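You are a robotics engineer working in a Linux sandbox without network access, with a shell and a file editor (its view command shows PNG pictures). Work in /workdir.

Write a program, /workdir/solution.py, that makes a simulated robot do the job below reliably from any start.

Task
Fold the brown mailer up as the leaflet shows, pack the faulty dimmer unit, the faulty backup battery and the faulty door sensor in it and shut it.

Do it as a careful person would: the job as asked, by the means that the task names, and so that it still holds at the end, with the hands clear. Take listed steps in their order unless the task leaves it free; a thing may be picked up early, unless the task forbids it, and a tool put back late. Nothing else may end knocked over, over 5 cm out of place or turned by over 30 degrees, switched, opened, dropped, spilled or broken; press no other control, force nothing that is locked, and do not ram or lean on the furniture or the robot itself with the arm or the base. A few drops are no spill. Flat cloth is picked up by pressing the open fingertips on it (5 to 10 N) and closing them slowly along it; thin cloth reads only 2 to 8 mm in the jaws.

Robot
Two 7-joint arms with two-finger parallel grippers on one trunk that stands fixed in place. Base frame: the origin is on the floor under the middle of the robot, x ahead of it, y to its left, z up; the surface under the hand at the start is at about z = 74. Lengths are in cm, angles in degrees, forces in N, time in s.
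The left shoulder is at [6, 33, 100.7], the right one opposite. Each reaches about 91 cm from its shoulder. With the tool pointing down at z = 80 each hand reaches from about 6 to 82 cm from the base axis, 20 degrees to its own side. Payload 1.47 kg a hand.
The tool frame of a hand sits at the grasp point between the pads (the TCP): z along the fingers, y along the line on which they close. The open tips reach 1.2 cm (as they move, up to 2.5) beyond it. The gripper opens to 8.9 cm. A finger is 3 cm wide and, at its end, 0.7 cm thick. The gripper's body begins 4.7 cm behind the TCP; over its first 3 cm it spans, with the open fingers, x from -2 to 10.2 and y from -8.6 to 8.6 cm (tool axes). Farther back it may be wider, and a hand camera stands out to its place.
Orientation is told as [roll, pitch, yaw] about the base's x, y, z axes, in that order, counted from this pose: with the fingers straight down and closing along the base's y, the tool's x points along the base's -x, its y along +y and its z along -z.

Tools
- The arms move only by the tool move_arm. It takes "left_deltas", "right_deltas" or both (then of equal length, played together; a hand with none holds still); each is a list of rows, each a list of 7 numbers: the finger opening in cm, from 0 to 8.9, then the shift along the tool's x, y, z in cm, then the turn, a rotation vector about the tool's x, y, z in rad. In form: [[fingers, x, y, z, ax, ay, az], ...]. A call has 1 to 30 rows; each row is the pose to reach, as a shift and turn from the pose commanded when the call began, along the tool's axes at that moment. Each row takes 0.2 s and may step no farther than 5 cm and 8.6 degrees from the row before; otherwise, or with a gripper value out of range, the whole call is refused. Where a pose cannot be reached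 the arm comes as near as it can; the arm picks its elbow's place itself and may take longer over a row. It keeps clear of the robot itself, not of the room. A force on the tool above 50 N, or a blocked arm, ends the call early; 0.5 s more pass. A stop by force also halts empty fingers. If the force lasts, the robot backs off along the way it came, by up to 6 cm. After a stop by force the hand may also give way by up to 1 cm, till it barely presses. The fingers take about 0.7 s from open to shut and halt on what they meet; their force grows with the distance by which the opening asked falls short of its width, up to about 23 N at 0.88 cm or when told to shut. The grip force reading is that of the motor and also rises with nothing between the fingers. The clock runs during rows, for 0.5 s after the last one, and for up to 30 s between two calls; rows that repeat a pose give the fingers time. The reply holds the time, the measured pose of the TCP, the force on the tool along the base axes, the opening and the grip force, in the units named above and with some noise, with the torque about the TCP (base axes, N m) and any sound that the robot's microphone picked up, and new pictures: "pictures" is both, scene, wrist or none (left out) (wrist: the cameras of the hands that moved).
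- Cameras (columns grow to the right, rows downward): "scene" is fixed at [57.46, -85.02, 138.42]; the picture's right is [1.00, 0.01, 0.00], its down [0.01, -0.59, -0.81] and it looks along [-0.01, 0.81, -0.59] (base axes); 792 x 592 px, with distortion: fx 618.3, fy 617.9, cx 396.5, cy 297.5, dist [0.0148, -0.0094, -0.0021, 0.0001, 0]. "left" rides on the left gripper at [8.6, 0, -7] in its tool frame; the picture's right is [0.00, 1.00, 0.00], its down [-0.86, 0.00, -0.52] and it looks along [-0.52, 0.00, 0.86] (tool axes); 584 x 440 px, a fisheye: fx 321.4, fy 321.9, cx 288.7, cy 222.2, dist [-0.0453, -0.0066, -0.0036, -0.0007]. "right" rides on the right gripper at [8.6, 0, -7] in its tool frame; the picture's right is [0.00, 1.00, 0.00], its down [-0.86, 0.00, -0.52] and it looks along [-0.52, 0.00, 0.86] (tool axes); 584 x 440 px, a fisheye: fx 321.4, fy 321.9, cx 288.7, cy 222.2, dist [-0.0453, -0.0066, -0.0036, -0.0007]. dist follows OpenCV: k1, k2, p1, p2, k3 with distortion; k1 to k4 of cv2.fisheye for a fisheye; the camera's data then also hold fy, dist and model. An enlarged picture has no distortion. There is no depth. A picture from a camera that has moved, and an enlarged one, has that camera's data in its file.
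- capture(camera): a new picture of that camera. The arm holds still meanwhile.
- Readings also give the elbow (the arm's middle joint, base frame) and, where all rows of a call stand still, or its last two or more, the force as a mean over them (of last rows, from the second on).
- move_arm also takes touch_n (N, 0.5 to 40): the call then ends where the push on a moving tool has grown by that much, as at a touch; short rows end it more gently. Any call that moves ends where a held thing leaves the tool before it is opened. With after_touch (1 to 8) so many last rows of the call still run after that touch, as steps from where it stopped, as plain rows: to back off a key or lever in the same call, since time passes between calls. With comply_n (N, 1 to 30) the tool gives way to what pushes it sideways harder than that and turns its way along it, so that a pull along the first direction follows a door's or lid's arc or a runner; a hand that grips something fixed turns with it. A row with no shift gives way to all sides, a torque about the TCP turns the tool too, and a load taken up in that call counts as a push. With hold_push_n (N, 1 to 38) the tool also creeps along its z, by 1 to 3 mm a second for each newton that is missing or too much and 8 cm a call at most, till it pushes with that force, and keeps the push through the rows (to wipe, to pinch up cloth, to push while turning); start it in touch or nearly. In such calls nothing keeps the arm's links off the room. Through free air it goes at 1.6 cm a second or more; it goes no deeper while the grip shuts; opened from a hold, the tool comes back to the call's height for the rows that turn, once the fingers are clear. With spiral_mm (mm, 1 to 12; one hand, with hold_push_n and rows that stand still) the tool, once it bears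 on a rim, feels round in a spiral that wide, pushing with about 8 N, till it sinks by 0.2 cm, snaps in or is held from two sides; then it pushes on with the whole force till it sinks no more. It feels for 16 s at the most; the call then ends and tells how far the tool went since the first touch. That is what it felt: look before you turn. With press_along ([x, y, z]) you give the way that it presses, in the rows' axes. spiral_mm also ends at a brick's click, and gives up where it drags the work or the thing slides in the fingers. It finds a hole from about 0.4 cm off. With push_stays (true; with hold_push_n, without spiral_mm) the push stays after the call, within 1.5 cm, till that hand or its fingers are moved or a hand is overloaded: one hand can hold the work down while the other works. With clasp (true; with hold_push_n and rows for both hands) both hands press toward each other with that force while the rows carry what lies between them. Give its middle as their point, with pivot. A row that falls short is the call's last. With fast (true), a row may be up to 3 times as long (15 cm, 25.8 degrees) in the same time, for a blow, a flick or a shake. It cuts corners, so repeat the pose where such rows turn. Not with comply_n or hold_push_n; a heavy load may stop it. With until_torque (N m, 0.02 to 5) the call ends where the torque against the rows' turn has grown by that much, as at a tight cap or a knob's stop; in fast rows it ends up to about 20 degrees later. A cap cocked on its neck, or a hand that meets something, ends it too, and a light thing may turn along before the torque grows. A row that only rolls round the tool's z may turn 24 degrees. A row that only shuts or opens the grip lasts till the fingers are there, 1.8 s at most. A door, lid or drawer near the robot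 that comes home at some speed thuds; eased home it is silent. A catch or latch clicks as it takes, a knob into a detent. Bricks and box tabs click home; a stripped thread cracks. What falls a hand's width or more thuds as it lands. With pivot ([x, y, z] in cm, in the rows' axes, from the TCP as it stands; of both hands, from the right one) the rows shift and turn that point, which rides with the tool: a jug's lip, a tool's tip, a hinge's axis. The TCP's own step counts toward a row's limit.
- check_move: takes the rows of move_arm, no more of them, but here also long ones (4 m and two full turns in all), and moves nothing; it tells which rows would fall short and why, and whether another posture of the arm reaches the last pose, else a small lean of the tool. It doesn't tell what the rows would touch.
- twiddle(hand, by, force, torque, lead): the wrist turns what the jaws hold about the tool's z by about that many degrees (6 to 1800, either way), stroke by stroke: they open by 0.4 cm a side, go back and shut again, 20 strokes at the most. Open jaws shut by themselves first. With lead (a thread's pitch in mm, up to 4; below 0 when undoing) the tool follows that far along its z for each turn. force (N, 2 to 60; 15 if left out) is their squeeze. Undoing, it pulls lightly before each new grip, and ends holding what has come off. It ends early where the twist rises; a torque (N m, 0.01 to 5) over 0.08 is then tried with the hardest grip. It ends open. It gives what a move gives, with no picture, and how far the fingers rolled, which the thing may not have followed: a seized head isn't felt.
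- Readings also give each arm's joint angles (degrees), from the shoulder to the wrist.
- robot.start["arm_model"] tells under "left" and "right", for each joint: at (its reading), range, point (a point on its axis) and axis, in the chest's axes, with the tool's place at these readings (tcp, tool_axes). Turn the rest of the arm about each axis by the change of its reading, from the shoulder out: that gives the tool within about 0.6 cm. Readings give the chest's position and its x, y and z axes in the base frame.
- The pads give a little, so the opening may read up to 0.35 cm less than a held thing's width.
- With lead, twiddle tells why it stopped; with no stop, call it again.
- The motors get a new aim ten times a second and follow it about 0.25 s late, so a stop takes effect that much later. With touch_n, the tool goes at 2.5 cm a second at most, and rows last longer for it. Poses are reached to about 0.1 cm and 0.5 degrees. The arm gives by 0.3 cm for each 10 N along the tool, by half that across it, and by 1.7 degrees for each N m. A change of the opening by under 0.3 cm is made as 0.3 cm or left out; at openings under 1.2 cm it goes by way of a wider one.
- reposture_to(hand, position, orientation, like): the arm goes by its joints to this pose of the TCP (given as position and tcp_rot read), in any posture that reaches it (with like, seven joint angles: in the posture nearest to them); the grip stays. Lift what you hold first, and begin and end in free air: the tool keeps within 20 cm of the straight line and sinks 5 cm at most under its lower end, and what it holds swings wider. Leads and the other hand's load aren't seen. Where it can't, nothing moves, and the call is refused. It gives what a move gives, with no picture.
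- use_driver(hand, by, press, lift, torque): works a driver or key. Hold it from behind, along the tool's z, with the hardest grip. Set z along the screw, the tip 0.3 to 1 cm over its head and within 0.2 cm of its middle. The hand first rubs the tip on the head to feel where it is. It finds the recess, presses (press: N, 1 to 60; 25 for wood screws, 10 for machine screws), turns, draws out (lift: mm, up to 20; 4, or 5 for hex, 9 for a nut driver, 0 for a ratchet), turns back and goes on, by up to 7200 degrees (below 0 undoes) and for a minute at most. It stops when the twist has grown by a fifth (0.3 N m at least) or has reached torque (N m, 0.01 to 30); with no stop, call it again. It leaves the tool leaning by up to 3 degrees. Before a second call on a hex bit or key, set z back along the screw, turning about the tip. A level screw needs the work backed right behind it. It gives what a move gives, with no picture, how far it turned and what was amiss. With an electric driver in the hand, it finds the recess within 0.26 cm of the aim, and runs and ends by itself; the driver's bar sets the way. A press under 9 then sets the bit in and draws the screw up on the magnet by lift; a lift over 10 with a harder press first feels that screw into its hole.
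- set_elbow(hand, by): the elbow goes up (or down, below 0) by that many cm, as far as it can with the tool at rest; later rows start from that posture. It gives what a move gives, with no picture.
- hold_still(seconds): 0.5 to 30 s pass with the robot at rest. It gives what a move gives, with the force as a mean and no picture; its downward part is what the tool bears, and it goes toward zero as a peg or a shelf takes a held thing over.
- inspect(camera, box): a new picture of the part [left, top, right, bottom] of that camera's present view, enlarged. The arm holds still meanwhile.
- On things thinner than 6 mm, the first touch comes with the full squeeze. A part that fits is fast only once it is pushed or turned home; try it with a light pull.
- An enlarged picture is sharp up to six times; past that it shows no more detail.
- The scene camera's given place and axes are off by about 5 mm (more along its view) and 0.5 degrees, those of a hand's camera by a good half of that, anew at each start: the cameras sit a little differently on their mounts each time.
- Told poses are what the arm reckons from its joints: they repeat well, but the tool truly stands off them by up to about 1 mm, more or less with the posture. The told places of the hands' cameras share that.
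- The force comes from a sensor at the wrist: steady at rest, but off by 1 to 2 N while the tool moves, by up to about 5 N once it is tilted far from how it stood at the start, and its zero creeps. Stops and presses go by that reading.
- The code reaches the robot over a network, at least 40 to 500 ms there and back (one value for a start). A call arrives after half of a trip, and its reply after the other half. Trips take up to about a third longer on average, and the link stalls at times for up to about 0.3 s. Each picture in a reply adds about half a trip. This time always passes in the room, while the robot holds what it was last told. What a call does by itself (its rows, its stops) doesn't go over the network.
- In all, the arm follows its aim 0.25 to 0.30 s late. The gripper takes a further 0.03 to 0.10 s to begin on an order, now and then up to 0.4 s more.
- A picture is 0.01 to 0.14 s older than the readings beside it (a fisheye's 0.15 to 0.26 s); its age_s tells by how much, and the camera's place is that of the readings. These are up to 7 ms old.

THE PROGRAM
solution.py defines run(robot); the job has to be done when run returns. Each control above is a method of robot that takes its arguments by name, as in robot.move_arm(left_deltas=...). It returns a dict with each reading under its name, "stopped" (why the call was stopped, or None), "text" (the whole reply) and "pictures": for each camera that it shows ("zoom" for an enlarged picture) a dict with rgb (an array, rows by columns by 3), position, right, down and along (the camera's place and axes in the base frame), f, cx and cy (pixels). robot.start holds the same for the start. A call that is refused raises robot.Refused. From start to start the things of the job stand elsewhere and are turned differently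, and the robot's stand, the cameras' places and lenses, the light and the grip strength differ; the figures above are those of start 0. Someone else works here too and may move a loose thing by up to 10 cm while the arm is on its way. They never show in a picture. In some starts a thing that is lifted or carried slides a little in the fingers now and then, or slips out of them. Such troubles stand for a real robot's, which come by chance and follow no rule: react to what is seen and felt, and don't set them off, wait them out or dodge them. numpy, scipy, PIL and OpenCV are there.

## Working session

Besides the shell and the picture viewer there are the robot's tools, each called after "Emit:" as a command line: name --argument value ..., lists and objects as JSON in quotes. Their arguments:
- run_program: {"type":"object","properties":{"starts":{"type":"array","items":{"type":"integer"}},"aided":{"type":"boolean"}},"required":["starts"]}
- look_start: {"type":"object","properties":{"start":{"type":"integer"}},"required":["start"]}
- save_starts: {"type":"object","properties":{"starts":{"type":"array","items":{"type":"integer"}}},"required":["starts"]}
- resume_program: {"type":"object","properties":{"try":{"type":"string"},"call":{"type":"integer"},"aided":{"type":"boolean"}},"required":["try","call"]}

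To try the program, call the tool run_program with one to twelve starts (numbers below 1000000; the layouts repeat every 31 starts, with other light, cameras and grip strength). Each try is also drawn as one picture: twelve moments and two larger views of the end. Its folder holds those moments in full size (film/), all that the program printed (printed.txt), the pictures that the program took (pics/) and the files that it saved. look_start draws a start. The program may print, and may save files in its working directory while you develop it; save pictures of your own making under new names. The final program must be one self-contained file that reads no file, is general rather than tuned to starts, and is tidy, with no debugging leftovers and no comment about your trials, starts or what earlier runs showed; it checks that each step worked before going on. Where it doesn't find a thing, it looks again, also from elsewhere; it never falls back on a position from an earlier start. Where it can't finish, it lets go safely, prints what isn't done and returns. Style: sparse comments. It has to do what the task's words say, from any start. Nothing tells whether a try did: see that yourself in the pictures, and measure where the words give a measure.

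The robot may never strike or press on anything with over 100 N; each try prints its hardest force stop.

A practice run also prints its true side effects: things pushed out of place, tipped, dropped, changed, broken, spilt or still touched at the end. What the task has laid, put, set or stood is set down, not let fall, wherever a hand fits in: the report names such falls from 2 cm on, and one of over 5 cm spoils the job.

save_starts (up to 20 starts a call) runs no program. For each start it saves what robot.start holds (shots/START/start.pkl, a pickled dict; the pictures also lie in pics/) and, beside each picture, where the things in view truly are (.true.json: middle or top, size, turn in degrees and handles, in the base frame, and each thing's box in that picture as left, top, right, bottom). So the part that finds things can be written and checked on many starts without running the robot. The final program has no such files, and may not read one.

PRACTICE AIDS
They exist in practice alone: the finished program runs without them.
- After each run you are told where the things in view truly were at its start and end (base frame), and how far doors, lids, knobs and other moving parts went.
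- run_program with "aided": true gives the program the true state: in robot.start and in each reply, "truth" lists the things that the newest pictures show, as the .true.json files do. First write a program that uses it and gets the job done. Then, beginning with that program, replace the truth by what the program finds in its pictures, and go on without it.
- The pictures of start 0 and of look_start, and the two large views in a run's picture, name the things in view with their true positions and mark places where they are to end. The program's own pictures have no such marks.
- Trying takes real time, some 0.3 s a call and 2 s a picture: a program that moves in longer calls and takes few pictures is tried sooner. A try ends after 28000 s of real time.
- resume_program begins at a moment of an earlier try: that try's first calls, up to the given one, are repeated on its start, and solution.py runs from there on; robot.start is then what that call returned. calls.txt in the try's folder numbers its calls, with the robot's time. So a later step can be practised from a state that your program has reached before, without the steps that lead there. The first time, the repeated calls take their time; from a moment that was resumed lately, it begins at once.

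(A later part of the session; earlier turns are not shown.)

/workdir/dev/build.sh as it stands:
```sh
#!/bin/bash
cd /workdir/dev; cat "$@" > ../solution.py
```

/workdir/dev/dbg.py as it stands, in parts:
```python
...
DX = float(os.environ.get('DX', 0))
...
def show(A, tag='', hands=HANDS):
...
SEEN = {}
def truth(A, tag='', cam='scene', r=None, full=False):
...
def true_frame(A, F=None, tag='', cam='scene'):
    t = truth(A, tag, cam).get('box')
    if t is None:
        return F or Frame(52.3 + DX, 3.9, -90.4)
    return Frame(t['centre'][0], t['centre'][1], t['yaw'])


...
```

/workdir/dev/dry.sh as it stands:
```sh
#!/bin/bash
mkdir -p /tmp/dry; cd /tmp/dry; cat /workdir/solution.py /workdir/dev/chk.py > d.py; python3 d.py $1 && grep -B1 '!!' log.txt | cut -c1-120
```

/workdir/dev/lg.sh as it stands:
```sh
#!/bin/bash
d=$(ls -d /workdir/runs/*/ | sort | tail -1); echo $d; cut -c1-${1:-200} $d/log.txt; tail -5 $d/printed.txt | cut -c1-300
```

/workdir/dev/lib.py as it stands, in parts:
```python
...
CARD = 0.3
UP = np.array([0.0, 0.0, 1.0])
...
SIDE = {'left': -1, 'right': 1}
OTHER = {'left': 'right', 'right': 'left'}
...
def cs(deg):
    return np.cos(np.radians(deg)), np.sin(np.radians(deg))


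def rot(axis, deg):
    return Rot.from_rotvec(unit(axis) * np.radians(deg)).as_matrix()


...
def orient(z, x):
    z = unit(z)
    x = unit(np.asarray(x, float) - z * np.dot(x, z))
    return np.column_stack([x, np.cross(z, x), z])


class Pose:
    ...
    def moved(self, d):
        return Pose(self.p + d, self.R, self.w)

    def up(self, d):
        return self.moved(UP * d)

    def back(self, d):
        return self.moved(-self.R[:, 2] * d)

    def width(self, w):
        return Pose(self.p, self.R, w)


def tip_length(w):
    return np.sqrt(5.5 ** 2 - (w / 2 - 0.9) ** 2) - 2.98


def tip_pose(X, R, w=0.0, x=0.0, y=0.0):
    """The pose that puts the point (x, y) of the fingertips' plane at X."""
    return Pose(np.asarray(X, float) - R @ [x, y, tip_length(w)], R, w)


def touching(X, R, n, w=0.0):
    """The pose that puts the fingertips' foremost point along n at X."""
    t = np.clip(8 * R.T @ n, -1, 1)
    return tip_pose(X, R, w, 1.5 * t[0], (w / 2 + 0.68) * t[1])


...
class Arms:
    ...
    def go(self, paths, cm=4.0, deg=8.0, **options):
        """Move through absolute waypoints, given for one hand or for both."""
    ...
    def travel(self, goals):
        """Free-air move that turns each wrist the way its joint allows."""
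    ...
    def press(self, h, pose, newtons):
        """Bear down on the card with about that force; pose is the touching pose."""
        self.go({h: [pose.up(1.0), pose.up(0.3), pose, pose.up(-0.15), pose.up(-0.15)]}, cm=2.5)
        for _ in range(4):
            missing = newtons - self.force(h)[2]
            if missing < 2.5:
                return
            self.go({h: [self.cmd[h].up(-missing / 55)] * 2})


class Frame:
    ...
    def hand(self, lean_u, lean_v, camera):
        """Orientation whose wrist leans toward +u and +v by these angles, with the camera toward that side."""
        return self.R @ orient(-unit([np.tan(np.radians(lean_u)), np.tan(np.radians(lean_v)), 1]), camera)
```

```bash
cd /workdir && dev/lg.sh 190
```

```text
/workdir/runs/012_start261/
   T  box [52.3, 3.9, 74.1] -90 
seesaw t=7.9 | L e0.07 0.3d F[-0.5, 0.4, 3.6] w8.03 
   T seesaw box [51.1, 3.9, 77.7] -90 tilt 29 Bw=-1 Fw=-4
under t=9.8 | R e0.07 0.2d F[0.3, 1.0, 0.9] w0.0 
   T under box [51.4, 3.9, 77.1] -92 tilt 19 Fw=-1 LFe=2 RlidW=2
held t=21.0 | L e0.73 0.5d F[1.1, 0.9, 10.9] w8.21 
   T held box [51.9, 3.7, 74.3] -91 tilt 2 Bw=22 Fw=2 RlidW=31 lid=5
swept t=24.6 | L e0.59 0.3d F[1.0, 0.2, 8.6] w8.12 | R e0.09 0.3d F[1.3, 1.6, 0.3] w0.0 
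   T swept box [51.8, 3.7, 74.1] -91 Bw=99 RlidW=14
   T holder off box [51.7, 3.8, 74.2] -92 Bw=51 RlidW=16 lid=2
flap held t=43.5 | L e0.66 0.5d F[-3.4, -0.9, 15.9] w7.28 
   T flap held box [51.5, 3.9, 74.2] -92 Bw=50
   T 120 box [51.4, 3.9, 74.2] -92 Bw=117 RlidW=15 lid=4
fold 135 t=48.3 | R e0.09 0.3d F[0.2, 1.0, 1.7] w0.0 
   T 135 box [51.4, 3.9, 74.2] -92 Bw=133
fold 150 t=49.9 | R e0.81 0.8d F[0.6, -3.4, 13.7] w0.0 
   T 150 box [51.4, 3.9, 74.1] -92 Bw=141 LBe=-6 RBe=-6 lid=3
fold 158 t=51.1 | R e1.12 1.2d F[2.6, -0.5, 14.7] w0.0 
   T 158 box [51.4, 3.9, 74.1] -92 Bw=144 LBe=-15 RBe=-15 lid=2
fold 164 t=52.1 | R e1.48 1.5d F[2.6, -1.7, 19.2] w0.0 
   T 164 box [51.4, 3.9, 74.1] -92 Bw=146 LBe=-21 RBe=-21
   T rest box [50.9, 3.8, 74.2] -94 Bw=79 LBe=-8 RBe=-8
base held t=70.8 | L e0.63 0.3d F[-5.7, 0.9, 14.2] w0.0 
   T held box [50.9, 3.8, 74.1] -94 Fw=1
swept t=75.7 | L e0.71 0.6d F[0.1, -0.8, 10.8] w0.0 | R e0.15 0.2d F[-3.1, -1.3, -2.5] w0.0 
   T 30 box [51.4, 3.8, 74.1] -92 Bw=77 Fw=23 lid=1
swept t=77.7 | L e0.76 0.7d F[1.8, -0.9, 9.9] w0.0 | R e0.22 0.2d F[-3.5, 0.1, 1.0] w0.0 
   T swept box [51.6, 3.8, 74.1] -91 Fw=79
   T holder off box [51.5, 3.9, 74.1] -91 Fw=38
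flap held t=88.3 | L e0.68 0.2d F[-2.9, -0.9, 14.3] w7.25 
   T flap held box [51.5, 3.9, 74.2] -91 
   T 140 box [56.6, 4.5, 74.2] -77 Bw=75 Fw=67
fold 150 t=92.5 | R e0.07 0.3d F[-2.4, -1.2, 0.1] w0.0 
   T 150 box [58.1, 4.8, 74.2] -72 tilt 1 
fold 158 t=94.1 | R e0.11 0.3d F[-2.0, -1.5, -0.1] w0.0 
   T 158 box [59.5, 5.1, 74.4] -68 tilt 1 Fw=65 Low=1
fold 164 t=95.2 | R e0.13 0.3d F[-1.9, -1.1, -0.2] w0.0 
   T 164 box [59.7, 5.2, 74.2] -67 Fw=63 Low=0
   T rest box [59.7, 5.2, 74.2] -67 Fw=38
   T end box [59.7, 5.2, 74.2] -67 Bw=75 Fw=38 LBe=-8
```

```bash
cd /workdir
python3 - <<'EOF'
s=open('dev/lib.py').read()
s=s.replace("-missing / 55","-missing / 30").replace("pose.up(-0.15), pose.up(-0.15)]","pose.up(-0.3), pose.up(-0.3)]")
s=s.replace('''    def width(self, w):
        return Pose(self.p, self.R, w)
''','''    def width(self, w):
        return Pose(self.p, self.R, w)

    def turned(self, about, axis, deg):
        Q = rot(axis, deg)
        return Pose(about + Q @ (self.p - about), Q @ self.R, self.w)
''')
open('dev/lib.py','w').write(s)
EOF
cat > dev/f1.py <<'EOF'


def hold_flap(A, F, h):
    s = SIDE[h]
    pose = tip_pose(F.at(18.5 * s, 0, CARD), F.hand(25 * s, 0, [s, 0, 0]), 8.0, 1.5, 0)
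    A.travel({h: pose.up(8)})
    A.press(h, pose, 18)
    show(A, 'flap held', h)


def back_wall(A, F):
    def push(angle, r, u, yaw, pitch):
        c, s = cs(angle)
        n = UP * c - F.V * s
        R = orient((-F.U * cs(yaw)[0] - F.V * cs(yaw)[1]) * cs(pitch)[0] - UP * cs(pitch)[1], UP)
        return touching(F.at(u, 5.41, 0.15) + (F.V * c + UP * s) * r - n * 0.15, R, n)
    R = F.hand(0, -30, [0, -1, 0])
    lever = tip_pose(F.at(0, -11.5, CARD), R, 8.0, 1.5, 0)
    under = lambda u: push(31, 14, u, 0, 3)
    A.travel({'left': lever.up(10), 'right': under(17).up(6)})
    A.go({'left': lever.up(0.5), 'right': under(17)})
    A.go({'left': lever.up(-2.5)}, cm=0.4); truth(A, 'seesaw')
    A.go({'right': under(9)}, cm=2)
    A.go({'left': [lever.up(-2), lever.up(-1.5), lever.up(-1), lever.up(-0.5), lever, lever.up(5)]}, cm=2); truth(A, 'under')
    base = tip_pose(F.at(0, -1.5, CARD), R, 8.0, 1.5, 0)
    A.go({'left': [base.up(4), base.up(3), base.up(2)]})
    A.press('left', base, 16); show(A, 'held', 'left'); truth(A, 'held')
    way = [(40, 14, 9, 0, 0), (50, 13.5, 8.5, 5, 0), (60, 13.5, 8.5, 10, 0), (75, 13.5, 8.5, 20, 0), (90, 13.5, 8, 25, 0), (105, 13, 7.5, 25, 5),
           (120, 12, 7, 25, 10), (132, 10, 6, 20, 25), (138, 8, 5, 10, 40), (141, 6.5, 4, 5, 50), (150, 6.3, 4, 5, 50)]
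    A.go({'right': [push(*k) for k in way[:6] + way[4:0:-1]]}, cm=1.8)
    A.go({'left': [base.up(2), base.moved(-F.V * 6 + UP * 8), base.moved(-F.U * 22 - F.V * 6 + UP * 10)]})
    hold_flap(A, F, 'left')
    F = true_frame(A, F, 'flap held')
    A.go({'right': [push(*k) for k in way[2:]]}, cm=1.5); show(A, 'fold', 'right'); truth(A, 'fold')
    A.go({'right': [push(*k) for k in way[-2:2:-1]] + [push(65, 13.5, 8.5, 20, 0), push(65, 13.5, 20, 20, 0)]}, cm=1.8)
    A.go({'left': A.cmd['left'].up(8)})
    return true_frame(A, F, 'rest')


def wall_grip(F, h, angle=90, w=0.0, over=3.8):
    """The front wall's edge, raised to that angle, lies on the front finger's pad."""
    s, lean = SIDE[h], min(28, 90 - angle)
    R = rot(F.U, lean) @ F.hand(20 * s, 0, [s, 0, 0])
    edge = F.at(6.2 * s, -5.41 - 7.2 * cs(angle)[0], 0.15 + 7.2 * cs(angle)[1])
    inward = rot(F.U, lean) @ F.V
    return tip_pose(edge + inward * (w / 2 - 0.15 * min(w, 1)), R, w).back(-over)


def front_wall(A, F):
    base = tip_pose(F.at(4, -0.5, CARD), F.hand(30, 0, [1, 0, 0]), 0.0, 1.5, 0)
    start = wall_grip(F, 'left', 0, 8.9, 2.4).moved(-F.V * 0.8)
    A.go({'right': A.cmd['right'].moved(F.U * 4 - F.V * 10)})
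    A.travel({'right': base.back(9).moved(F.U * 10), 'left': start.up(6)})
    A.go({'right': base.back(9)})
    A.press('right', base, 20); show(A, 'base held', 'right')
    F = true_frame(A, F, 'held')
    way = [wall_grip(F, 'left', a, 8.9 - max(0, a - 30) / 12, 2.4 + max(0, a - 50) / 28) for a in range(0, 91, 6)]
    A.go({'left': [start, start.up(-0.3)] + way}, cm=2); show(A, 'swept'); truth(A, 'swept')
    A.go({'left': [wall_grip(F, 'left', 90, w) for w in (3, 2, 1, 0, 0, 0)]}); show(A, 'pinched'); truth(A, 'pinched')
    A.go({'right': [base.up(1), base.back(10)]}); show(A, 'free', 'left'); truth(A, 'free')
    return F


def ear(A, F, h, end, wall=90, fold=150):
    s = SIDE[h]
    R = F.hand(40 * s, 0, [s, 0, 0])
    corners = np.array([[x, y, 0] for x in (-1.5, 1.5) for y in (-0.68, 0.68)] + [[x, y, -0.9] for x in (-0.8, 0.8) for y in (-1.3, 1.3)]) @ R.T
    hinge = F.at(8.5 * s, end * (5.41 + 2.3 * cs(wall)[0]), 2.4)

    def push(angle):
        c, k = cs(angle)
        d, n = F.U * s * c - F.V * end * k, -F.U * s * k - F.V * end * c
        return tip_pose(hinge + d * 3.5 - n * (0.15 + (corners @ n).max()), R)
    start = push(-20)
    A.go({h: [start.moved(F.U * s * 5), start] + [push(a) for a in range(0, fold + 1, 10)]}, cm=3); show(A, 'ear', h); truth(A, 'ear')
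    A.go({h: [push(a) for a in range(fold - 15, 59, -15)] + [push(60).moved(F.U * s * 4)]}); truth(A, 'ear rest')


def ears(A, F, h):
    s = SIDE[h]
    A.travel({h: tip_pose(F.at(18 * s, -3, 9), F.hand(40 * s, 0, [s, 0, 0]))})
    ear(A, F, h, -1)
    ear(A, F, h, 1, 78)


def take_wall(A, F, h):
    grip = wall_grip(F, h, 90, 0.0)
    wide = Pose(grip.p, grip.R, 3.0)
    A.go({h: A.cmd[h].up(10)})
    A.travel({h: wide.back(7)})
    A.go({h: [wide, grip, grip, grip, grip]}, cm=2); show(A, 'both on wall')
    let_go(A, OTHER[h])


def let_go(A, h, w=3.0, back=7):
    at = A.cmd[h].width(w)
    A.go({h: [at, at, at, at.back(back)]}, cm=3)


def side_wall(A, F, h):
    s, other = SIDE[h], OTHER[h]

    def finger(a, z, lean, w, y):
        """The leading finger's point y from its pad (toward its back) goes to (a, z)."""
        R = F.hand(lean * s, 0, [0, -1, 0])
        inward = -np.sign(R[:, 1] @ F.U * s)
        return tip_pose(F.at(a * s, -0.6, z), R, w, 0, inward * (w / 2 + y))

    def lift(angle, rise=0.0):
        c, k = cs(angle)
        lean, w = 35 - 10 * angle / 90, np.clip((angle - 30) / 6, 0, 8.9)
        if angle < 60:
            return finger(8.83 + 15.2 * c, 15.2 * k + rise, lean, w, 1.3).back(-2.4)
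        return finger(8.98 + 12.9 * c, 12.9 * k, lean, w, 0.7)

    def roll(angle):
        c, k = cs(angle)
        lean = min(30, (180 - angle) / 2)
        w = min(8.9, 2 * 5.3 * cs((180 - angle) / 2)[1] + 1.6)
        return finger(8.83 - 0.85 * angle / 180 - 5.3 * k, 7.45 + 0.3 * k + 5.3 * c, lean, w, 0.7 * (angle < 90))
    level = A.cmd[other]
    tilted = lambda deg: level.turned(F.at(-8.83 * s, 0, 0), F.V, -s * deg)
    A.go({h: A.cmd[h].moved(F.U * s * 6 + UP * 8)})
    A.travel({h: lift(0, 3.2).moved(F.U * s * 2.5 + UP * 6)})
    A.go({other: tilted(6), h: lift(0, 3.2).moved(F.U * s * 2.5)}, cm=2, deg=2); truth(A, 'tilted')
    A.go({h: [lift(0, 3.2), lift(15), lift(20), lift(25), lift(30)], other: [tilted(k) for k in (6, 6, 4, 2, 0)]}, cm=1); show(A, 'lifted'); truth(A, 'lifted')
    A.go({h: [lift(a) for a in range(35, 91, 5)]}); show(A, 'up'); truth(A, 'up')
    A.go({h: [roll(a) for a in range(10, 91, 10)]}); show(A, 'half'); truth(A, 'half')
    A.go({h: [roll(a) for a in range(100, 151, 10)]}); show(A, '150'); truth(A, '150')
    A.go({h: [roll(a) for a in (155, 160, 165, 170, 175, 180, 180)]}); show(A, '180'); truth(A, '180')
    pinch = tip_pose(F.at(8.485 * s, -0.6, 2.2), F.hand(0, 0, [0, -1, 0]), 0.0)
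    A.go({h: [pinch] * 5}); show(A, 'pinch'); truth(A, 'pinch')
EOF
cat > dev/r1.py <<'EOF'


def run(robot):
    A = Arms(robot)
    F = true_frame(A)
    F = back_wall(A, F)
    F = front_wall(A, F)
    ears(A, F, 'right')
    take_wall(A, F, 'right')
    ears(A, F, 'left')
    truth(A, 'ears', full=True)
    side_wall(A, F, 'left')
    let_go(A, 'left')
    truth(A, 'end', full=True)
EOF
dev/build.sh lib.py dbg.py f1.py r1.py && dev/dry.sh; echo; DX=4.5 dev/dry.sh; echo; DX=-6.5 dev/dry.sh
```

```text
   T fold  
   !! reach 14 (1.5, 'right', 23, [155.0, -100.0, -99.0, 32.0, -0.0, 99.0, -104.0])
```

```bash
cd /workdir && sed -i 's/\[push(65, 13.5, 8.5, 20, 0), push(65, 13.5, 20, 20, 0)\]/[push(68, 13.5, 8.5, 10, 0), push(68, 13.5, 18, 0, 0)]/' dev/f1.py && dev/build.sh lib.py dbg.py f1.py r1.py && DX=4.5 dev/dry.sh
```

```text
(no output)
```

Emit:
run_program --starts '[261]' --aided true

```text
start 261: the program ran to its end; ended at 139 s after 83 calls; force stops 0; side effects: none; picture: runs/013_start261/film.png
truly, at the start (base frame, cm): brown mailer middle [52.3, 3.9, 74.1], turned -90.0 degrees; faulty dimmer unit middle [59.7, 32.6, 74.9], turned -98.0 degrees; brown mailer inside top [52.7, 3.9, 74.3], turned -90.0 degrees; faulty backup battery middle [68.5, 33.3, 74.8], turned 136.0 degrees; faulty door sensor middle [63.1, -23.9, 74.8], turned -87.0 degrees; brown mailer left inner wall middle [52.4, 24.3, 74.1], turned to 0.0 degrees (shut 90.0, open 0.0); brown mailer left wall top middle [52.4, 20.4, 74.1], turned to 0.0 degrees (shut 90.0, open 0.0); brown mailer right front ear middle [43.3, -6.9, 74.1], turned to -0.0 degrees (shut 90.0, open 0.0); brown mailer right inner wall middle [52.2, -16.5, 74.1], turned to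 0.0 degrees (shut 90.0, open 0.0); brown mailer right wall top middle [52.2, -12.6, 74.1], turned to 0.0 degrees (shut 90.0, open 0.0); brown mailer left outer wall middle [52.4, 16.4, 74.1], turned to -0.0 degrees (shut 90.0, open 0.0); brown mailer left back ear middle [61.3, 14.7, 74.1], turned to 0.0 degrees (shut 90.0, open 0.0); brown mailer right outer wall middle [52.2, -8.6, 74.1], turned to -0.0 degrees (shut 90.0, open 0.0); brown mailer left lid wing middle [70.3, 14.2, 74.1], turned to 0.0 degrees (shut 90.0, open 0.0); brown mailer left front ear middle [43.5, 14.8, 74.1], turned to -0.0 degrees (shut 90.0, open 0.0); brown mailer front wall middle [43.3, 3.9, 74.1], turned to -0.0 degrees (shut 90.0, open 0.0)
truly, at the end (base frame, cm): brown mailer middle [54.8, 4.5, 74.3], turned -93.0 degrees; faulty dimmer unit middle [62.8, 32.5, 74.9], turned -90.0 degrees; brown mailer inside top [55.2, 4.5, 74.4], turned -93.0 degrees; faulty backup battery middle [68.9, 33.3, 74.8], turned 135.0 degrees; faulty door sensor middle [63.1, -23.9, 74.8], turned -87.0 degrees; brown mailer right front ear middle [45.4, -6.0, 74.3], turned to 0.6 degrees (shut 90.0, open 0.0); brown mailer front wall middle [45.8, 4.9, 74.2], turned to -5.0 degrees (shut 90.0, open 0.0); brown mailer right outer wall middle [54.2, -8.0, 74.3], turned to 0.2 degrees (shut 90.0, open 0.0); brown mailer left front ear middle [46.4, 15.8, 74.3], turned to 1.2 degrees (shut 90.0, open 0.0); brown mailer left outer wall middle [55.4, 17.0, 74.3], turned to 0.0 degrees (shut 90.0, open 0.0); brown mailer left wall top middle [55.6, 21.0, 74.3], turned to -0.3 degrees (shut 90.0, open 0.0); brown mailer left back ear middle [62.6, 15.0, 77.1], turned to -1.3 degrees (shut 90.0, open 0.0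); brown mailer right wall top middle [54.0, -12.0, 74.3], turned to 0.0 degrees (shut 90.0, open 0.0); brown mailer back wall middle [62.2, 4.1, 77.2], turned to 58.4 degrees (shut 90.0, open 0.0); brown mailer left lid wing middle [67.5, 14.3, 84.6], turned to -0.0 degrees (shut 90.0, open 0.0); brown mailer right back ear middle [61.5, -6.7, 77.1], turned to 1.4 degrees (shut 90.0, open 0.0)
truly, parts that move: brown mailer left inner wall turns from 90 (shut) to 0 (open) degrees: 0 at the start, 0 to 0.8 on the way, 0.2 at the end; brown mailer left wall top turns from 90 (shut) to 0 (open) degrees: 0 at the start, -0.7 to 0 on the way, -0.3 at the end; brown mailer right front ear turns from 90 (shut) to 0 (open) degrees: -0 at the start, -0 to 0.6 on the way, 0.6 at the end; brown mailer right inner wall turns from 90 (shut) to 0 (open) degrees: 0 at the start, 0 to 0 on the way, 0 at the end; brown mailer right wall top turns from 90 (shut) to 0 (open) degrees: 0 at the start, 0 to 0 on the way, 0 at the end; brown mailer left outer wall turns from 90 (shut) to 0 (open) degrees: -0 at the start, -0.9 to 0.3 on the way, 0 at the end; brown mailer left back ear turns from 90 (shut) to 0 (open) degrees: 0 at the start, -5.1 to 0 on the way, -1.3 at the end; brown mailer right outer wall turns from 90 (shut) to 0 (open) degrees: -0 at the start, -0.3 to 0.7 on the way, 0.2 at the end
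```

```bash
cd /workdir && dev/lg.sh 190
```

```text
/workdir/runs/013_start261/
   T  box [52.3, 3.9, 74.1] -90 
   T seesaw box [51.1, 3.9, 77.4] -90 tilt 27 Fw=-4
   T under box [51.6, 4.0, 76.3] -91 tilt 15 Fw=-1 LFe=2 RlidW=2
held t=19.0 | L e0.88 0.3d F[-0.6, 2.0, 15.3] w8.32 
   T held box [51.9, 4.0, 74.1] -90 Bw=25 Fw=1 RlidW=8 lid=7
flap held t=38.1 | L e0.71 0.4d F[-4.0, -1.2, 16.6] w8.35 
   T flap held box [51.2, 4.5, 74.2] -91 Bw=46 RlidW=2 lid=1
fold t=43.5 | R e0.72 0.8d F[2.3, -0.5, 11.5] w0.0 
   T fold box [51.2, 4.5, 74.1] -91 Bw=140 LBe=-5 RBe=-5
   T rest box [51.1, 4.4, 74.2] -92 LBe=-1 RBe=-1
base held t=62.6 | R e0.89 0.5d F[-5.0, -3.6, 17.9] w0.0 
   T held box [51.2, 4.5, 74.1] -92 Bw=68
swept t=67.3 | L e0.10 0.6d F[-0.2, -0.1, 0.0] w3.92 | R e0.90 0.6d F[-4.0, -2.5, 17.0] w0.0 
   T swept box [51.2, 4.5, 74.2] -92 Fw=-2
pinched t=69.3 | L e0.08 0.4d F[0.1, 0.1, 0.1] w0.0 | R e0.90 0.6d F[-4.0, -2.8, 17.4] w0.0 
   T pinched box [51.2, 4.5, 74.2] -92 
free t=70.9 | L e0.05 0.4d F[0.0, -0.1, 0.0] w0.0 
   T free box [51.2, 4.5, 74.2] -92 Fw=-5
ear t=77.2 | R e0.11 0.2d F[-0.1, 0.7, 0.5] w0.0 
   T ear box [51.2, 4.5, 74.2] -92 
   T ear rest box [51.2, 4.5, 74.2] -92 
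ear t=84.5 | R e0.14 0.2d F[-0.3, 1.0, 0.1] w0.0 
   T ear box [47.0, 10.1, 74.2] -102 Bw=64 RBe=1 RlidW=-1 lid=-0
   T ear rest box [46.9, 10.1, 74.1] -102 
both on wall t=92.2 | L e0.05 0.4d F[-0.1, 0.0, 0.2] w0.0 | R e0.10 0.4d F[-0.4, 0.4, 0.3] w0.0 
ear t=100.5 | L e0.13 0.3d F[-0.1, -0.1, 0.2] w0.0 
   T ear box [46.9, 10.1, 74.1] -102 
   T ear rest box [46.9, 10.1, 74.1] -102 
ear t=107.8 | L e0.18 0.3d F[-0.2, 0.0, 0.5] w0.0 
   T ear box [53.8, 6.3, 74.3] -95 tilt 1 Bw=59
   T ear rest box [53.8, 6.3, 74.3] -95 tilt 1 
   T ears box [53.8, 6.3, 74.3] -95 tilt 1 Fw=-5
   T tilted box [53.8, 6.3, 74.3] -95 tilt 1 
lifted t=124.5 | L e0.10 0.5d F[-0.3, -0.1, 0.0] w0.0 | R e0.08 0.5d F[-0.3, 0.8, 0.2] w0.0 
   T lifted box [54.8, 4.5, 74.3] -93 tilt 2 
up t=127.7 | L e0.08 0.4d F[-0.2, 0.2, 0.2] w8.87 | R e0.09 0.5d F[-0.2, 0.7, 0.3] w0.0 
   T up box [54.8, 4.5, 74.3] -93 tilt 2 
half t=130.2 | L e0.09 0.5d F[-0.4, -0.2, 0.0] w8.87 | R e0.09 0.5d F[-0.1, 0.5, 0.2] w0.0 
   T half box [54.8, 4.5, 74.3] -93 tilt 2 
150 t=132.2 | L e0.08 0.6d F[-0.4, 0.2, 0.2] w4.35 | R e0.09 0.5d F[-0.2, 0.5, 0.4] w0.0 
   T 150 box [54.8, 4.5, 74.3] -93 tilt 2 
180 t=134.3 | L e0.05 0.1d F[-0.3, 0.3, 0.2] w1.59 | R e0.08 0.5d F[-0.2, 0.5, 0.4] w0.0 
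   T 180 box [54.8, 4.5, 74.3] -93 tilt 2 
pinch t=136.1 | L e0.13 0.1d F[0.0, 0.0, -0.2] w0.0 | R e0.09 0.5d F[-0.2, 0.4, 0.3] w0.0 
   T pinch box [54.8, 4.5, 74.3] -93 tilt 2 
   T end box [54.8, 4.5, 74.3] -93 tilt 2 Bw=58 Fw=-5
```

```bash
cd /workdir && python3 - <<'EOF'
s=open('dev/f1.py').read()
s=s.replace(".moved(-F.V * 0.8)\n",".moved(-F.V * 2.6)\n")
s=s.replace("[start, start.up(-0.3)] + way","[start, start.moved(F.V * 1.8)] + way")
s=s.replace("""    A.go({'right': A.cmd['right'].moved(F.U * 4 - F.V * 10)})
""","""    A.go({'right': [A.cmd['right'].moved(F.U * 6), A.cmd['right'].moved(F.U * 6 - F.V * 12)]}); truth(A, 'away'); truth(A, 'away', 'left')
""")
open('dev/f1.py','w').write(s)
s=open('dev/r1.py').read()
s=s.replace("    ears(A, F, 'right')\n","    if SEEN.get('Fw', 0) < 70 and not isinstance(robot, globals().get('Dry', int)):\n        return\n    ears(A, F, 'right')\n")
open('dev/r1.py','w').write(s)
EOF
dev/build.sh lib.py dbg.py f1.py r1.py && DX=-6.5 dev/dry.sh
```

```text
(no output)
```

Emit:
run_program --starts '[261]' --aided true

```text
start 261: the program ran to its end; ended at 142 s after 86 calls; force stops 0; side effects: returns box front is still touched; returns box left inner is still touched; picture: runs/014_start261/film.png
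truly, at the start (base frame, cm): brown mailer middle [52.3, 3.9, 74.1], turned -90.0 degrees; faulty dimmer unit middle [59.7, 32.6, 74.9], turned -98.0 degrees; brown mailer inside top [52.7, 3.9, 74.3], turned -90.0 degrees; faulty backup battery middle [68.5, 33.3, 74.8], turned 136.0 degrees; faulty door sensor middle [63.1, -23.9, 74.8], turned -87.0 degrees; brown mailer left inner wall middle [52.4, 24.3, 74.1], turned to 0.0 degrees (shut 90.0, open 0.0); brown mailer left wall top middle [52.4, 20.4, 74.1], turned to 0.0 degrees (shut 90.0, open 0.0); brown mailer right front ear middle [43.3, -6.9, 74.1], turned to -0.0 degrees (shut 90.0, open 0.0); brown mailer right inner wall middle [52.2, -16.5, 74.1], turned to 0.0 degrees (shut 90.0, open 0.0); brown mailer right wall top middle [52.2, -12.6, 74.1], turned to 0.0 degrees (shut 90.0, open 0.0); brown mailer left outer wall middle [52.4, 16.4, 74.1], turned to -0.0 degrees (shut 90.0, open 0.0); brown mailer left back ear middle [61.3, 14.7, 74.1], turned to 0.0 degrees (shut 90.0, open 0.0); brown mailer right outer wall middle [52.2, -8.6, 74.1], turned to -0.0 degrees (shut 90.0, open 0.0); brown mailer left lid wing middle [70.3, 14.2, 74.1], turned to 0.0 degrees (shut 90.0, open 0.0); brown mailer left front ear middle [43.5, 14.8, 74.1], turned to -0.0 degrees (shut 90.0, open 0.0); brown mailer front wall middle [43.3, 3.9, 74.1], turned to -0.0 degrees (shut 90.0, open 0.0)
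truly, at the end (base frame, cm): brown mailer middle [51.2, 4.8, 74.3], turned -92.0 degrees; faulty dimmer unit middle [60.3, 32.6, 74.9], turned -92.0 degrees; brown mailer inside top [51.6, 4.7, 74.4], turned -92.0 degrees; faulty backup battery middle [68.5, 33.3, 74.8], turned 136.0 degrees; faulty door sensor middle [63.1, -23.9, 74.8], turned -87.0 degrees; brown mailer left inner wall middle [51.6, 13.5, 82.3], turned to 68.9 degrees (shut 90.0, open 0.0); brown mailer right front ear middle [47.7, -4.3, 77.8], turned to 73.9 degrees (shut 90.0, open 0.0); brown mailer left wall top middle [51.8, 17.0, 81.1], turned to 34.8 degrees (shut 90.0, open 0.0); brown mailer front wall middle [45.8, 4.9, 78.0], turned to 89.0 degrees (shut 90.0, open 0.0); brown mailer left front ear middle [48.5, 13.5, 77.9], turned to 86.8 degrees (shut 90.0, open 0.0); brown mailer left outer wall middle [51.6, 15.3, 77.6], turned to 61.2 degrees (shut 90.0, open 0.0); brown mailer left back ear middle [56.5, 13.7, 78.4], turned to 73.6 degrees (shut 90.0, open 0.0); brown mailer right outer wall middle [50.7, -7.7, 74.3], turned to 0.6 degrees (shut 90.0, open 0.0); brown mailer left lid wing middle [61.3, 14.1, 86.0], turned to 38.4 degrees (shut 90.0, open 0.0); brown mailer right back ear middle [55.9, -4.9, 78.3], turned to 67.1 degrees (shut 90.0, open 0.0); brown mailer right wall top middle [50.5, -11.7, 74.3], turned to 0.9 degrees (shut 90.0, open 0.0)
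truly, parts that move: brown mailer left inner wall turns from 90 (shut) to 0 (open) degrees: 0 at the start, 0 to 118.3 on the way, 68.9 at the end; brown mailer left wall top turns from 90 (shut) to 0 (open) degrees: 0 at the start, -0.7 to 63.8 on the way, 34.8 at the end; brown mailer right front ear turns from 90 (shut) to 0 (open) degrees: -0 at the start, -0 to 145.5 on the way, 73.9 at the end; brown mailer right inner wall turns from 90 (shut) to 0 (open) degrees: 0 at the start, 0 to 0.6 on the way, 0.6 at the end; brown mailer right wall top turns from 90 (shut) to 0 (open) degrees: 0 at the start, 0 to 1.1 on the way, 0.9 at the end; brown mailer left outer wall turns from 90 (shut) to 0 (open) degrees: -0 at the start, -0.2 to 90.3 on the way, 61.2 at the end; brown mailer left back ear turns from 90 (shut) to 0 (open) degrees: 0 at the start, -5.3 to 138.9 on the way, 73.6 at the end; brown mailer right outer wall turns from 90 (shut) to 0 (open) degrees: -0 at the start, -0.2 to 5.7 on the way, 0.6 at the end
```

```bash
cd /workdir && dev/lg.sh 190 | tail -n +8
```

```text
   T flap held box [51.2, 4.6, 74.2] -92 Bw=46 LFe=1 RlidW=2 lid=1
fold t=44.7 | R e0.75 0.8d F[3.9, 1.4, 9.8] w0.0 
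   T fold box [51.2, 4.6, 74.1] -92 Bw=140 LBe=-5 RBe=-5
   T rest box [51.1, 4.6, 74.1] -92 LBe=-1 RBe=-1
   T away box [51.1, 4.6, 74.1] -92 Bw=68
   T away box [51.1, 4.6, 74.1] -92 
base held t=66.2 | R e0.95 0.7d F[-4.3, -3.5, 17.8] w0.0 
   T held box [51.2, 4.6, 74.1] -92 
swept t=70.9 | L e0.14 0.3d F[-2.6, -0.8, 0.4] w3.97 | R e1.04 0.9d F[-0.7, -0.4, 15.0] w0.0 
   T swept box [51.6, 4.7, 74.1] -94 Bw=67 Fw=84
pinched t=72.9 | L e0.19 1.2d F[2.0, -0.7, -0.1] w0.35 | R e1.05 0.6d F[0.1, -0.5, 14.9] w0.0 
   T pinched box [51.5, 4.7, 74.1] -93 Fw=88
free t=74.4 | L e0.09 0.4d F[0.3, 0.0, 1.0] w0.32 
   T free box [51.2, 4.8, 74.2] -92 Bw=65 Fw=89
ear t=80.8 | R e0.05 0.3d F[0.3, 0.0, 0.3] w0.0 
   T ear box [51.2, 4.8, 74.2] -92 RFe=145
   T ear rest box [51.2, 4.8, 74.2] -92 RFe=74
ear t=88.2 | R e0.09 0.4d F[-0.8, -1.5, 0.9] w0.0 
   T ear box [51.6, 5.2, 74.2] -91 Bw=74 RBe=132 RlidW=74 Rwt=1
   T ear rest box [51.2, 4.8, 74.2] -92 Bw=69 RBe=67 RlidW=35
both on wall t=96.0 | L e0.12 0.3d F[-0.3, -0.3, 3.2] w0.29 | R e0.17 0.1d F[0.7, 1.5, 0.3] w0.32 
ear t=104.3 | L e0.05 0.1d F[0.6, 0.5, 0.2] w0.0 
   T ear box [51.2, 4.8, 74.2] -92 tilt 1 Bw=66 LFe=150
   T ear rest box [51.2, 4.8, 74.2] -92 tilt 1 LFe=77
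ear t=111.6 | L e0.10 0.3d F[-0.5, 2.0, 0.7] w0.0 
   T ear box [51.5, 4.4, 74.2] -93 tilt 1 Bw=77 LBe=139 LlidW=80
   T ear rest box [51.2, 4.7, 74.2] -92 tilt 1 LBe=71 LlidW=39
   T ears box [51.2, 4.7, 74.2] -92 tilt 1 Fw=89 LBe=71 LFe=77 LlidW=39 RBe=67 RFe=74
   T tilted box [51.2, 4.7, 75.1] -92 tilt 6 Bw=68 Row=6
lifted t=128.2 | L e0.07 0.4d F[-0.1, 1.0, -0.3] w0.0 | R e0.09 0.2d F[0.0, -0.3, 1.6] w0.29 
   T lifted box [51.2, 4.8, 74.3] -92 tilt 1 Liw=9 Low=21 Lwt=10 Row=1
up t=131.4 | L e0.06 0.3d F[-0.1, 0.6, 0.2] w8.84 | R e0.13 0.1d F[-0.4, 0.3, 0.6] w0.29 
   T up box [51.1, 4.8, 74.3] -92 tilt 1 LBe=88 LFe=89 Liw=5 Low=87 Lwt=6
half t=133.9 | L e0.11 0.5d F[0.1, 1.2, 2.1] w8.96 | R e0.15 0.1d F[-0.1, -0.3, 0.3] w0.29 
   T half box [51.1, 4.8, 74.2] -92 tilt 1 Bw=63 LBe=90 Liw=26 Low=90 Lwt=64
150 t=135.9 | L e0.15 0.3d F[-0.6, -1.1, 0.9] w4.32 | R e0.16 0.0d F[0.2, 1.6, 0.7] w0.29 
   T 150 box [51.2, 4.8, 74.3] -92 tilt 1 Liw=86 Lwt=61
180 t=138.1 | L e0.12 0.5d F[-0.6, -1.4, 0.2] w1.65 | R e0.14 0.2d F[0.2, 2.2, 1.0] w0.32 
   T 180 box [51.2, 4.8, 74.3] -92 tilt 1 Liw=114
pinch t=139.8 | L e0.19 0.4d F[0.3, 2.6, 0.0] w0.93 | R e0.11 0.2d F[-0.4, -2.0, 1.5] w0.32 
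   T pinch box [51.2, 4.7, 74.3] -92 tilt 1 Liw=118
   T end box [51.2, 4.8, 74.3] -92 tilt 1 Fw=89 LBe=74 LFe=87 Liw=69 LlidW=38 Low=61 Lwt=35 RBe=67 RFe=74
```

```bash
cd /workdir && sed -n 14,30p runs/014_start261/calls.txt | tr '\n' ';' && cat > dev/r2.py <<'EOF'


def run(robot):
    A = Arms(robot)
    F = true_frame(A)

    def push(angle, r, u, yaw, pitch):
        c, s = cs(angle)
        n = UP * c - F.V * s
        R = orient((-F.U * cs(yaw)[0] - F.V * cs(yaw)[1]) * cs(pitch)[0] - UP * cs(pitch)[1], UP)
        return touching(F.at(u, 5.41, 0.15) + (F.V * c + UP * s) * r - n * 0.15, R, n)
    way = [(40, 14, 9, 0, 0), (50, 13.5, 8.5, 5, 0), (60, 13.5, 8.5, 10, 0), (75, 13.5, 8.5, 20, 0), (90, 13.5, 8, 25, 0), (105, 13, 7.5, 25, 5),
           (120, 12, 7, 25, 10), (132, 10, 6, 20, 25), (138, 8, 5, 10, 40), (141, 6.5, 4, 5, 50), (150, 6.3, 4, 5, 50)]
    A.go({'right': [push(*k) for k in way[2:4]]}, cm=1.5)
    for depth, dwell in ((150, 0), (150, 10), (165, 2), (175, 2), (185, 2), (195, 2)):
        A.go({'right': [push(*k) for k in way[4:-1]] + [push(a, 6.4, 3, 5, 55) for a in range(145, depth + 1, 5)]}, cm=1.5)
        if dwell:
            A.last = robot.hold_still(seconds=dwell)
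        show(A, f'fold {depth} {dwell}', 'right'); truth(A, 'fold')
        A.go({'right': [push(a, 6.4, 3, 5, 55) for a in range(depth - 10, 145, -10)] + [push(*k) for k in way[-2:2:-1]] + [push(62, 13.5, 8.5, 10, 0)]}, cm=1.8)
        truth(A, 'rest'); truth(A, 'rest', 'left'); A.last = robot.hold_still(seconds=4); truth(A, 'later')
        A.go({'right': push(*way[3])})
EOF
dev/build.sh lib.py dbg.py f1.py r2.py
```

```text
14 19.1 s move_arm;15 19.2 s capture;16 24.4 s move_arm;17 25.5 s move_arm;18 32.2 s move_arm;19 34.3 s move_arm;20 36.3 s move_arm;21 37.3 s move_arm;22 38.4 s move_arm;23 39.4 s move_arm;24 39.5 s capture;25 44.7 s move_arm;26 44.8 s capture;27 50.2 s move_arm;28 51.2 s move_arm;29 51.2 s capture;30 53.7 s move_arm;
```

Emit:
resume_program --try "014_start261" --call 24 --aided true

```text
start 261: the program ran to its end; ended at 157 s after 55 calls; force stops 1, the hardest at 50 N; side effects: returns box left inner is still touched; picture: runs/015_start261/film.png
truly, at the start (base frame, cm): brown mailer middle [52.3, 3.9, 74.1], turned -90.0 degrees; faulty dimmer unit middle [59.7, 32.6, 74.9], turned -98.0 degrees; brown mailer inside top [52.7, 3.9, 74.3], turned -90.0 degrees; faulty backup battery middle [68.5, 33.3, 74.8], turned 136.0 degrees; faulty door sensor middle [63.1, -23.9, 74.8], turned -87.0 degrees; brown mailer left inner wall middle [52.4, 24.3, 74.1], turned to 0.0 degrees (shut 90.0, open 0.0); brown mailer left wall top middle [52.4, 20.4, 74.1], turned to 0.0 degrees (shut 90.0, open 0.0); brown mailer right front ear middle [43.3, -6.9, 74.1], turned to -0.0 degrees (shut 90.0, open 0.0); brown mailer right inner wall middle [52.2, -16.5, 74.1], turned to 0.0 degrees (shut 90.0, open 0.0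); brown mailer right wall top middle [52.2, -12.6, 74.1], turned to 0.0 degrees (shut 90.0, open 0.0); brown mailer left outer wall middle [52.4, 16.4, 74.1], turned to -0.0 degrees (shut 90.0, open 0.0); brown mailer left back ear middle [61.3, 14.7, 74.1], turned to 0.0 degrees (shut 90.0, open 0.0); brown mailer right outer wall middle [52.2, -8.6, 74.1], turned to -0.0 degrees (shut 90.0, open 0.0); brown mailer left lid wing middle [70.3, 14.2, 74.1], turned to 0.0 degrees (shut 90.0, open 0.0); brown mailer left front ear middle [43.5, 14.8, 74.1], turned to -0.0 degrees (shut 90.0, open 0.0); brown mailer front wall middle [43.3, 3.9, 74.1], turned to -0.0 degrees (shut 90.0, open 0.0)
truly, at the end (base frame, cm): brown mailer middle [50.8, 4.6, 74.2], turned -93.0 degrees; faulty dimmer unit middle [59.7, 32.6, 74.9], turned -98.0 degrees; brown mailer inside top [51.2, 4.6, 74.3], turned -93.0 degrees; faulty backup battery middle [68.5, 33.3, 74.8], turned 136.0 degrees; faulty door sensor middle [63.1, -23.9, 74.8], turned -87.0 degrees; brown mailer left wall top middle [51.8, 21.0, 74.1], turned to -0.2 degrees (shut 90.0, open 0.0); brown mailer left inner wall middle [52.0, 25.0, 74.1], turned to 0.3 degrees (shut 90.0, open 0.0); brown mailer left outer wall middle [51.5, 17.1, 74.2], turned to -0.0 degrees (shut 90.0, open 0.0); brown mailer right lid wing middle [53.7, -6.0, 86.5], turned to 1.5 degrees (shut 90.0, open 0.0); brown mailer right back ear middle [56.6, -6.1, 77.8], turned to -39.8 degrees (shut 90.0, open 0.0); brown mailer left back ear middle [57.8, 14.5, 77.8], turned to -39.8 degrees (shut 90.0, open 0.0); brown mailer left front ear middle [42.5, 16.0, 74.3], turned to 1.2 degrees (shut 90.0, open 0.0); brown mailer left lid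 wing middle [54.9, 14.8, 86.5], turned to 0.0 degrees (shut 90.0, open 0.0); brown mailer lid middle [54.3, 4.4, 86.6], turned to 0.9 degrees (shut 90.0, open 0.0); brown mailer back wall middle [55.7, 4.3, 77.8], turned to 98.3 degrees (shut 90.0, open 0.0); brown mailer right outer wall middle [50.1, -7.9, 74.2], turned to -0.0 degrees (shut 90.0, open 0.0)
truly, parts that move: brown mailer left inner wall turns from 90 (shut) to 0 (open) degrees: 0 at the start, 0 to 0.8 on the way, 0.3 at the end; brown mailer left wall top turns from 90 (shut) to 0 (open) degrees: 0 at the start, -0.7 to 0 on the way, -0.2 at the end; brown mailer right front ear turns from 90 (shut) to 0 (open) degrees: -0 at the start, -0 to -0 on the way, 0 at the end; brown mailer right inner wall turns from 90 (shut) to 0 (open) degrees: 0 at the start, 0 to 0 on the way, -0 at the end; brown mailer right wall top turns from 90 (shut) to 0 (open) degrees: 0 at the start, 0 to 0 on the way, -0 at the end; brown mailer left outer wall turns from 90 (shut) to 0 (open) degrees: -0 at the start, -0.2 to 0.3 on the way, -0 at the end; brown mailer left back ear turns from 90 (shut) to 0 (open) degrees: 0 at the start, -78.6 to 0 on the way, -39.8 at the end; brown mailer right outer wall turns from 90 (shut) to 0 (open) degrees: -0 at the start, -0.2 to 0.1 on the way, -0 at the end
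```

```bash
cd /workdir && dev/lg.sh 190
```

```text
/workdir/runs/015_start261/
   T  box [51.2, 4.6, 74.2] -92 Bw=46 LFe=1 RlidW=2 lid=1
fold 150 0 t=45.7 | R e0.77 0.7d F[2.2, -2.7, 8.3] w0.0 
   T fold box [51.2, 4.6, 74.1] -92 Bw=140 LBe=-5 RBe=-5
   T rest box [51.1, 4.6, 74.2] -92 Bw=69 LBe=-1 RBe=-1
   T rest box [51.1, 4.6, 74.2] -92 
   T later box [51.1, 4.6, 74.2] -92 
fold 150 10 t=70.6 | R e0.56 0.7d F[2.2, -1.5, 5.9] w0.0 
   T fold box [51.1, 4.6, 74.1] -92 Bw=141 LBe=-10 RBe=-10
   T rest box [51.1, 4.6, 74.2] -92 Bw=82 LBe=-1 RBe=-1
   T rest box [51.1, 4.6, 74.2] -92 
   T later box [51.1, 4.6, 74.2] -92 
fold 165 2 t=88.2 | R e1.35 1.0d F[3.0, -1.7, 16.5] w0.0 
   T fold box [51.0, 4.6, 74.1] -92 Bw=148 LBe=-26 RBe=-26
   T rest box [51.0, 4.6, 74.2] -93 Bw=86 LBe=-10 RBe=-10
   T rest box [51.0, 4.6, 74.2] -93 
   T later box [51.0, 4.6, 74.2] -93 
fold 175 2 t=106.5 | R e1.90 1.4d F[2.9, -1.7, 25.9] w0.0 
   T fold box [51.0, 4.6, 74.1] -93 Bw=154 LBe=-46 RBe=-46
   T rest box [50.9, 4.6, 74.1] -93 Bw=90 LBe=-22 RBe=-22
   T rest box [50.9, 4.6, 74.1] -93 
   T later box [50.9, 4.6, 74.1] -93 
fold 185 2 t=125.5 | R e2.44 2.3d F[9.5, 0.0, 30.0] w0.0 
   T fold box [50.9, 4.6, 74.1] -93 Bw=163 LBe=-79 RBe=-79
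   T rest box [50.9, 4.6, 74.2] -93 Bw=97 LBe=-39 RBe=-39
   T rest box [50.9, 4.6, 74.2] -93 
   T later box [50.9, 4.6, 74.2] -93 
fold 195 2 t=145.4 | R e0.02 0.1d F[-0.2, -0.8, 7.7] w0.0 ['stops so far: 1, the hardest at 50 N']
   T fold box [50.9, 4.6, 74.1] -93 Bw=160 LBe=-72 RBe=-72
   T rest box [50.8, 4.6, 74.2] -93 Bw=98 LBe=-40 RBe=-40
   T rest box [50.8, 4.6, 74.2] -93 
   T later box [50.8, 4.6, 74.2] -93 
```

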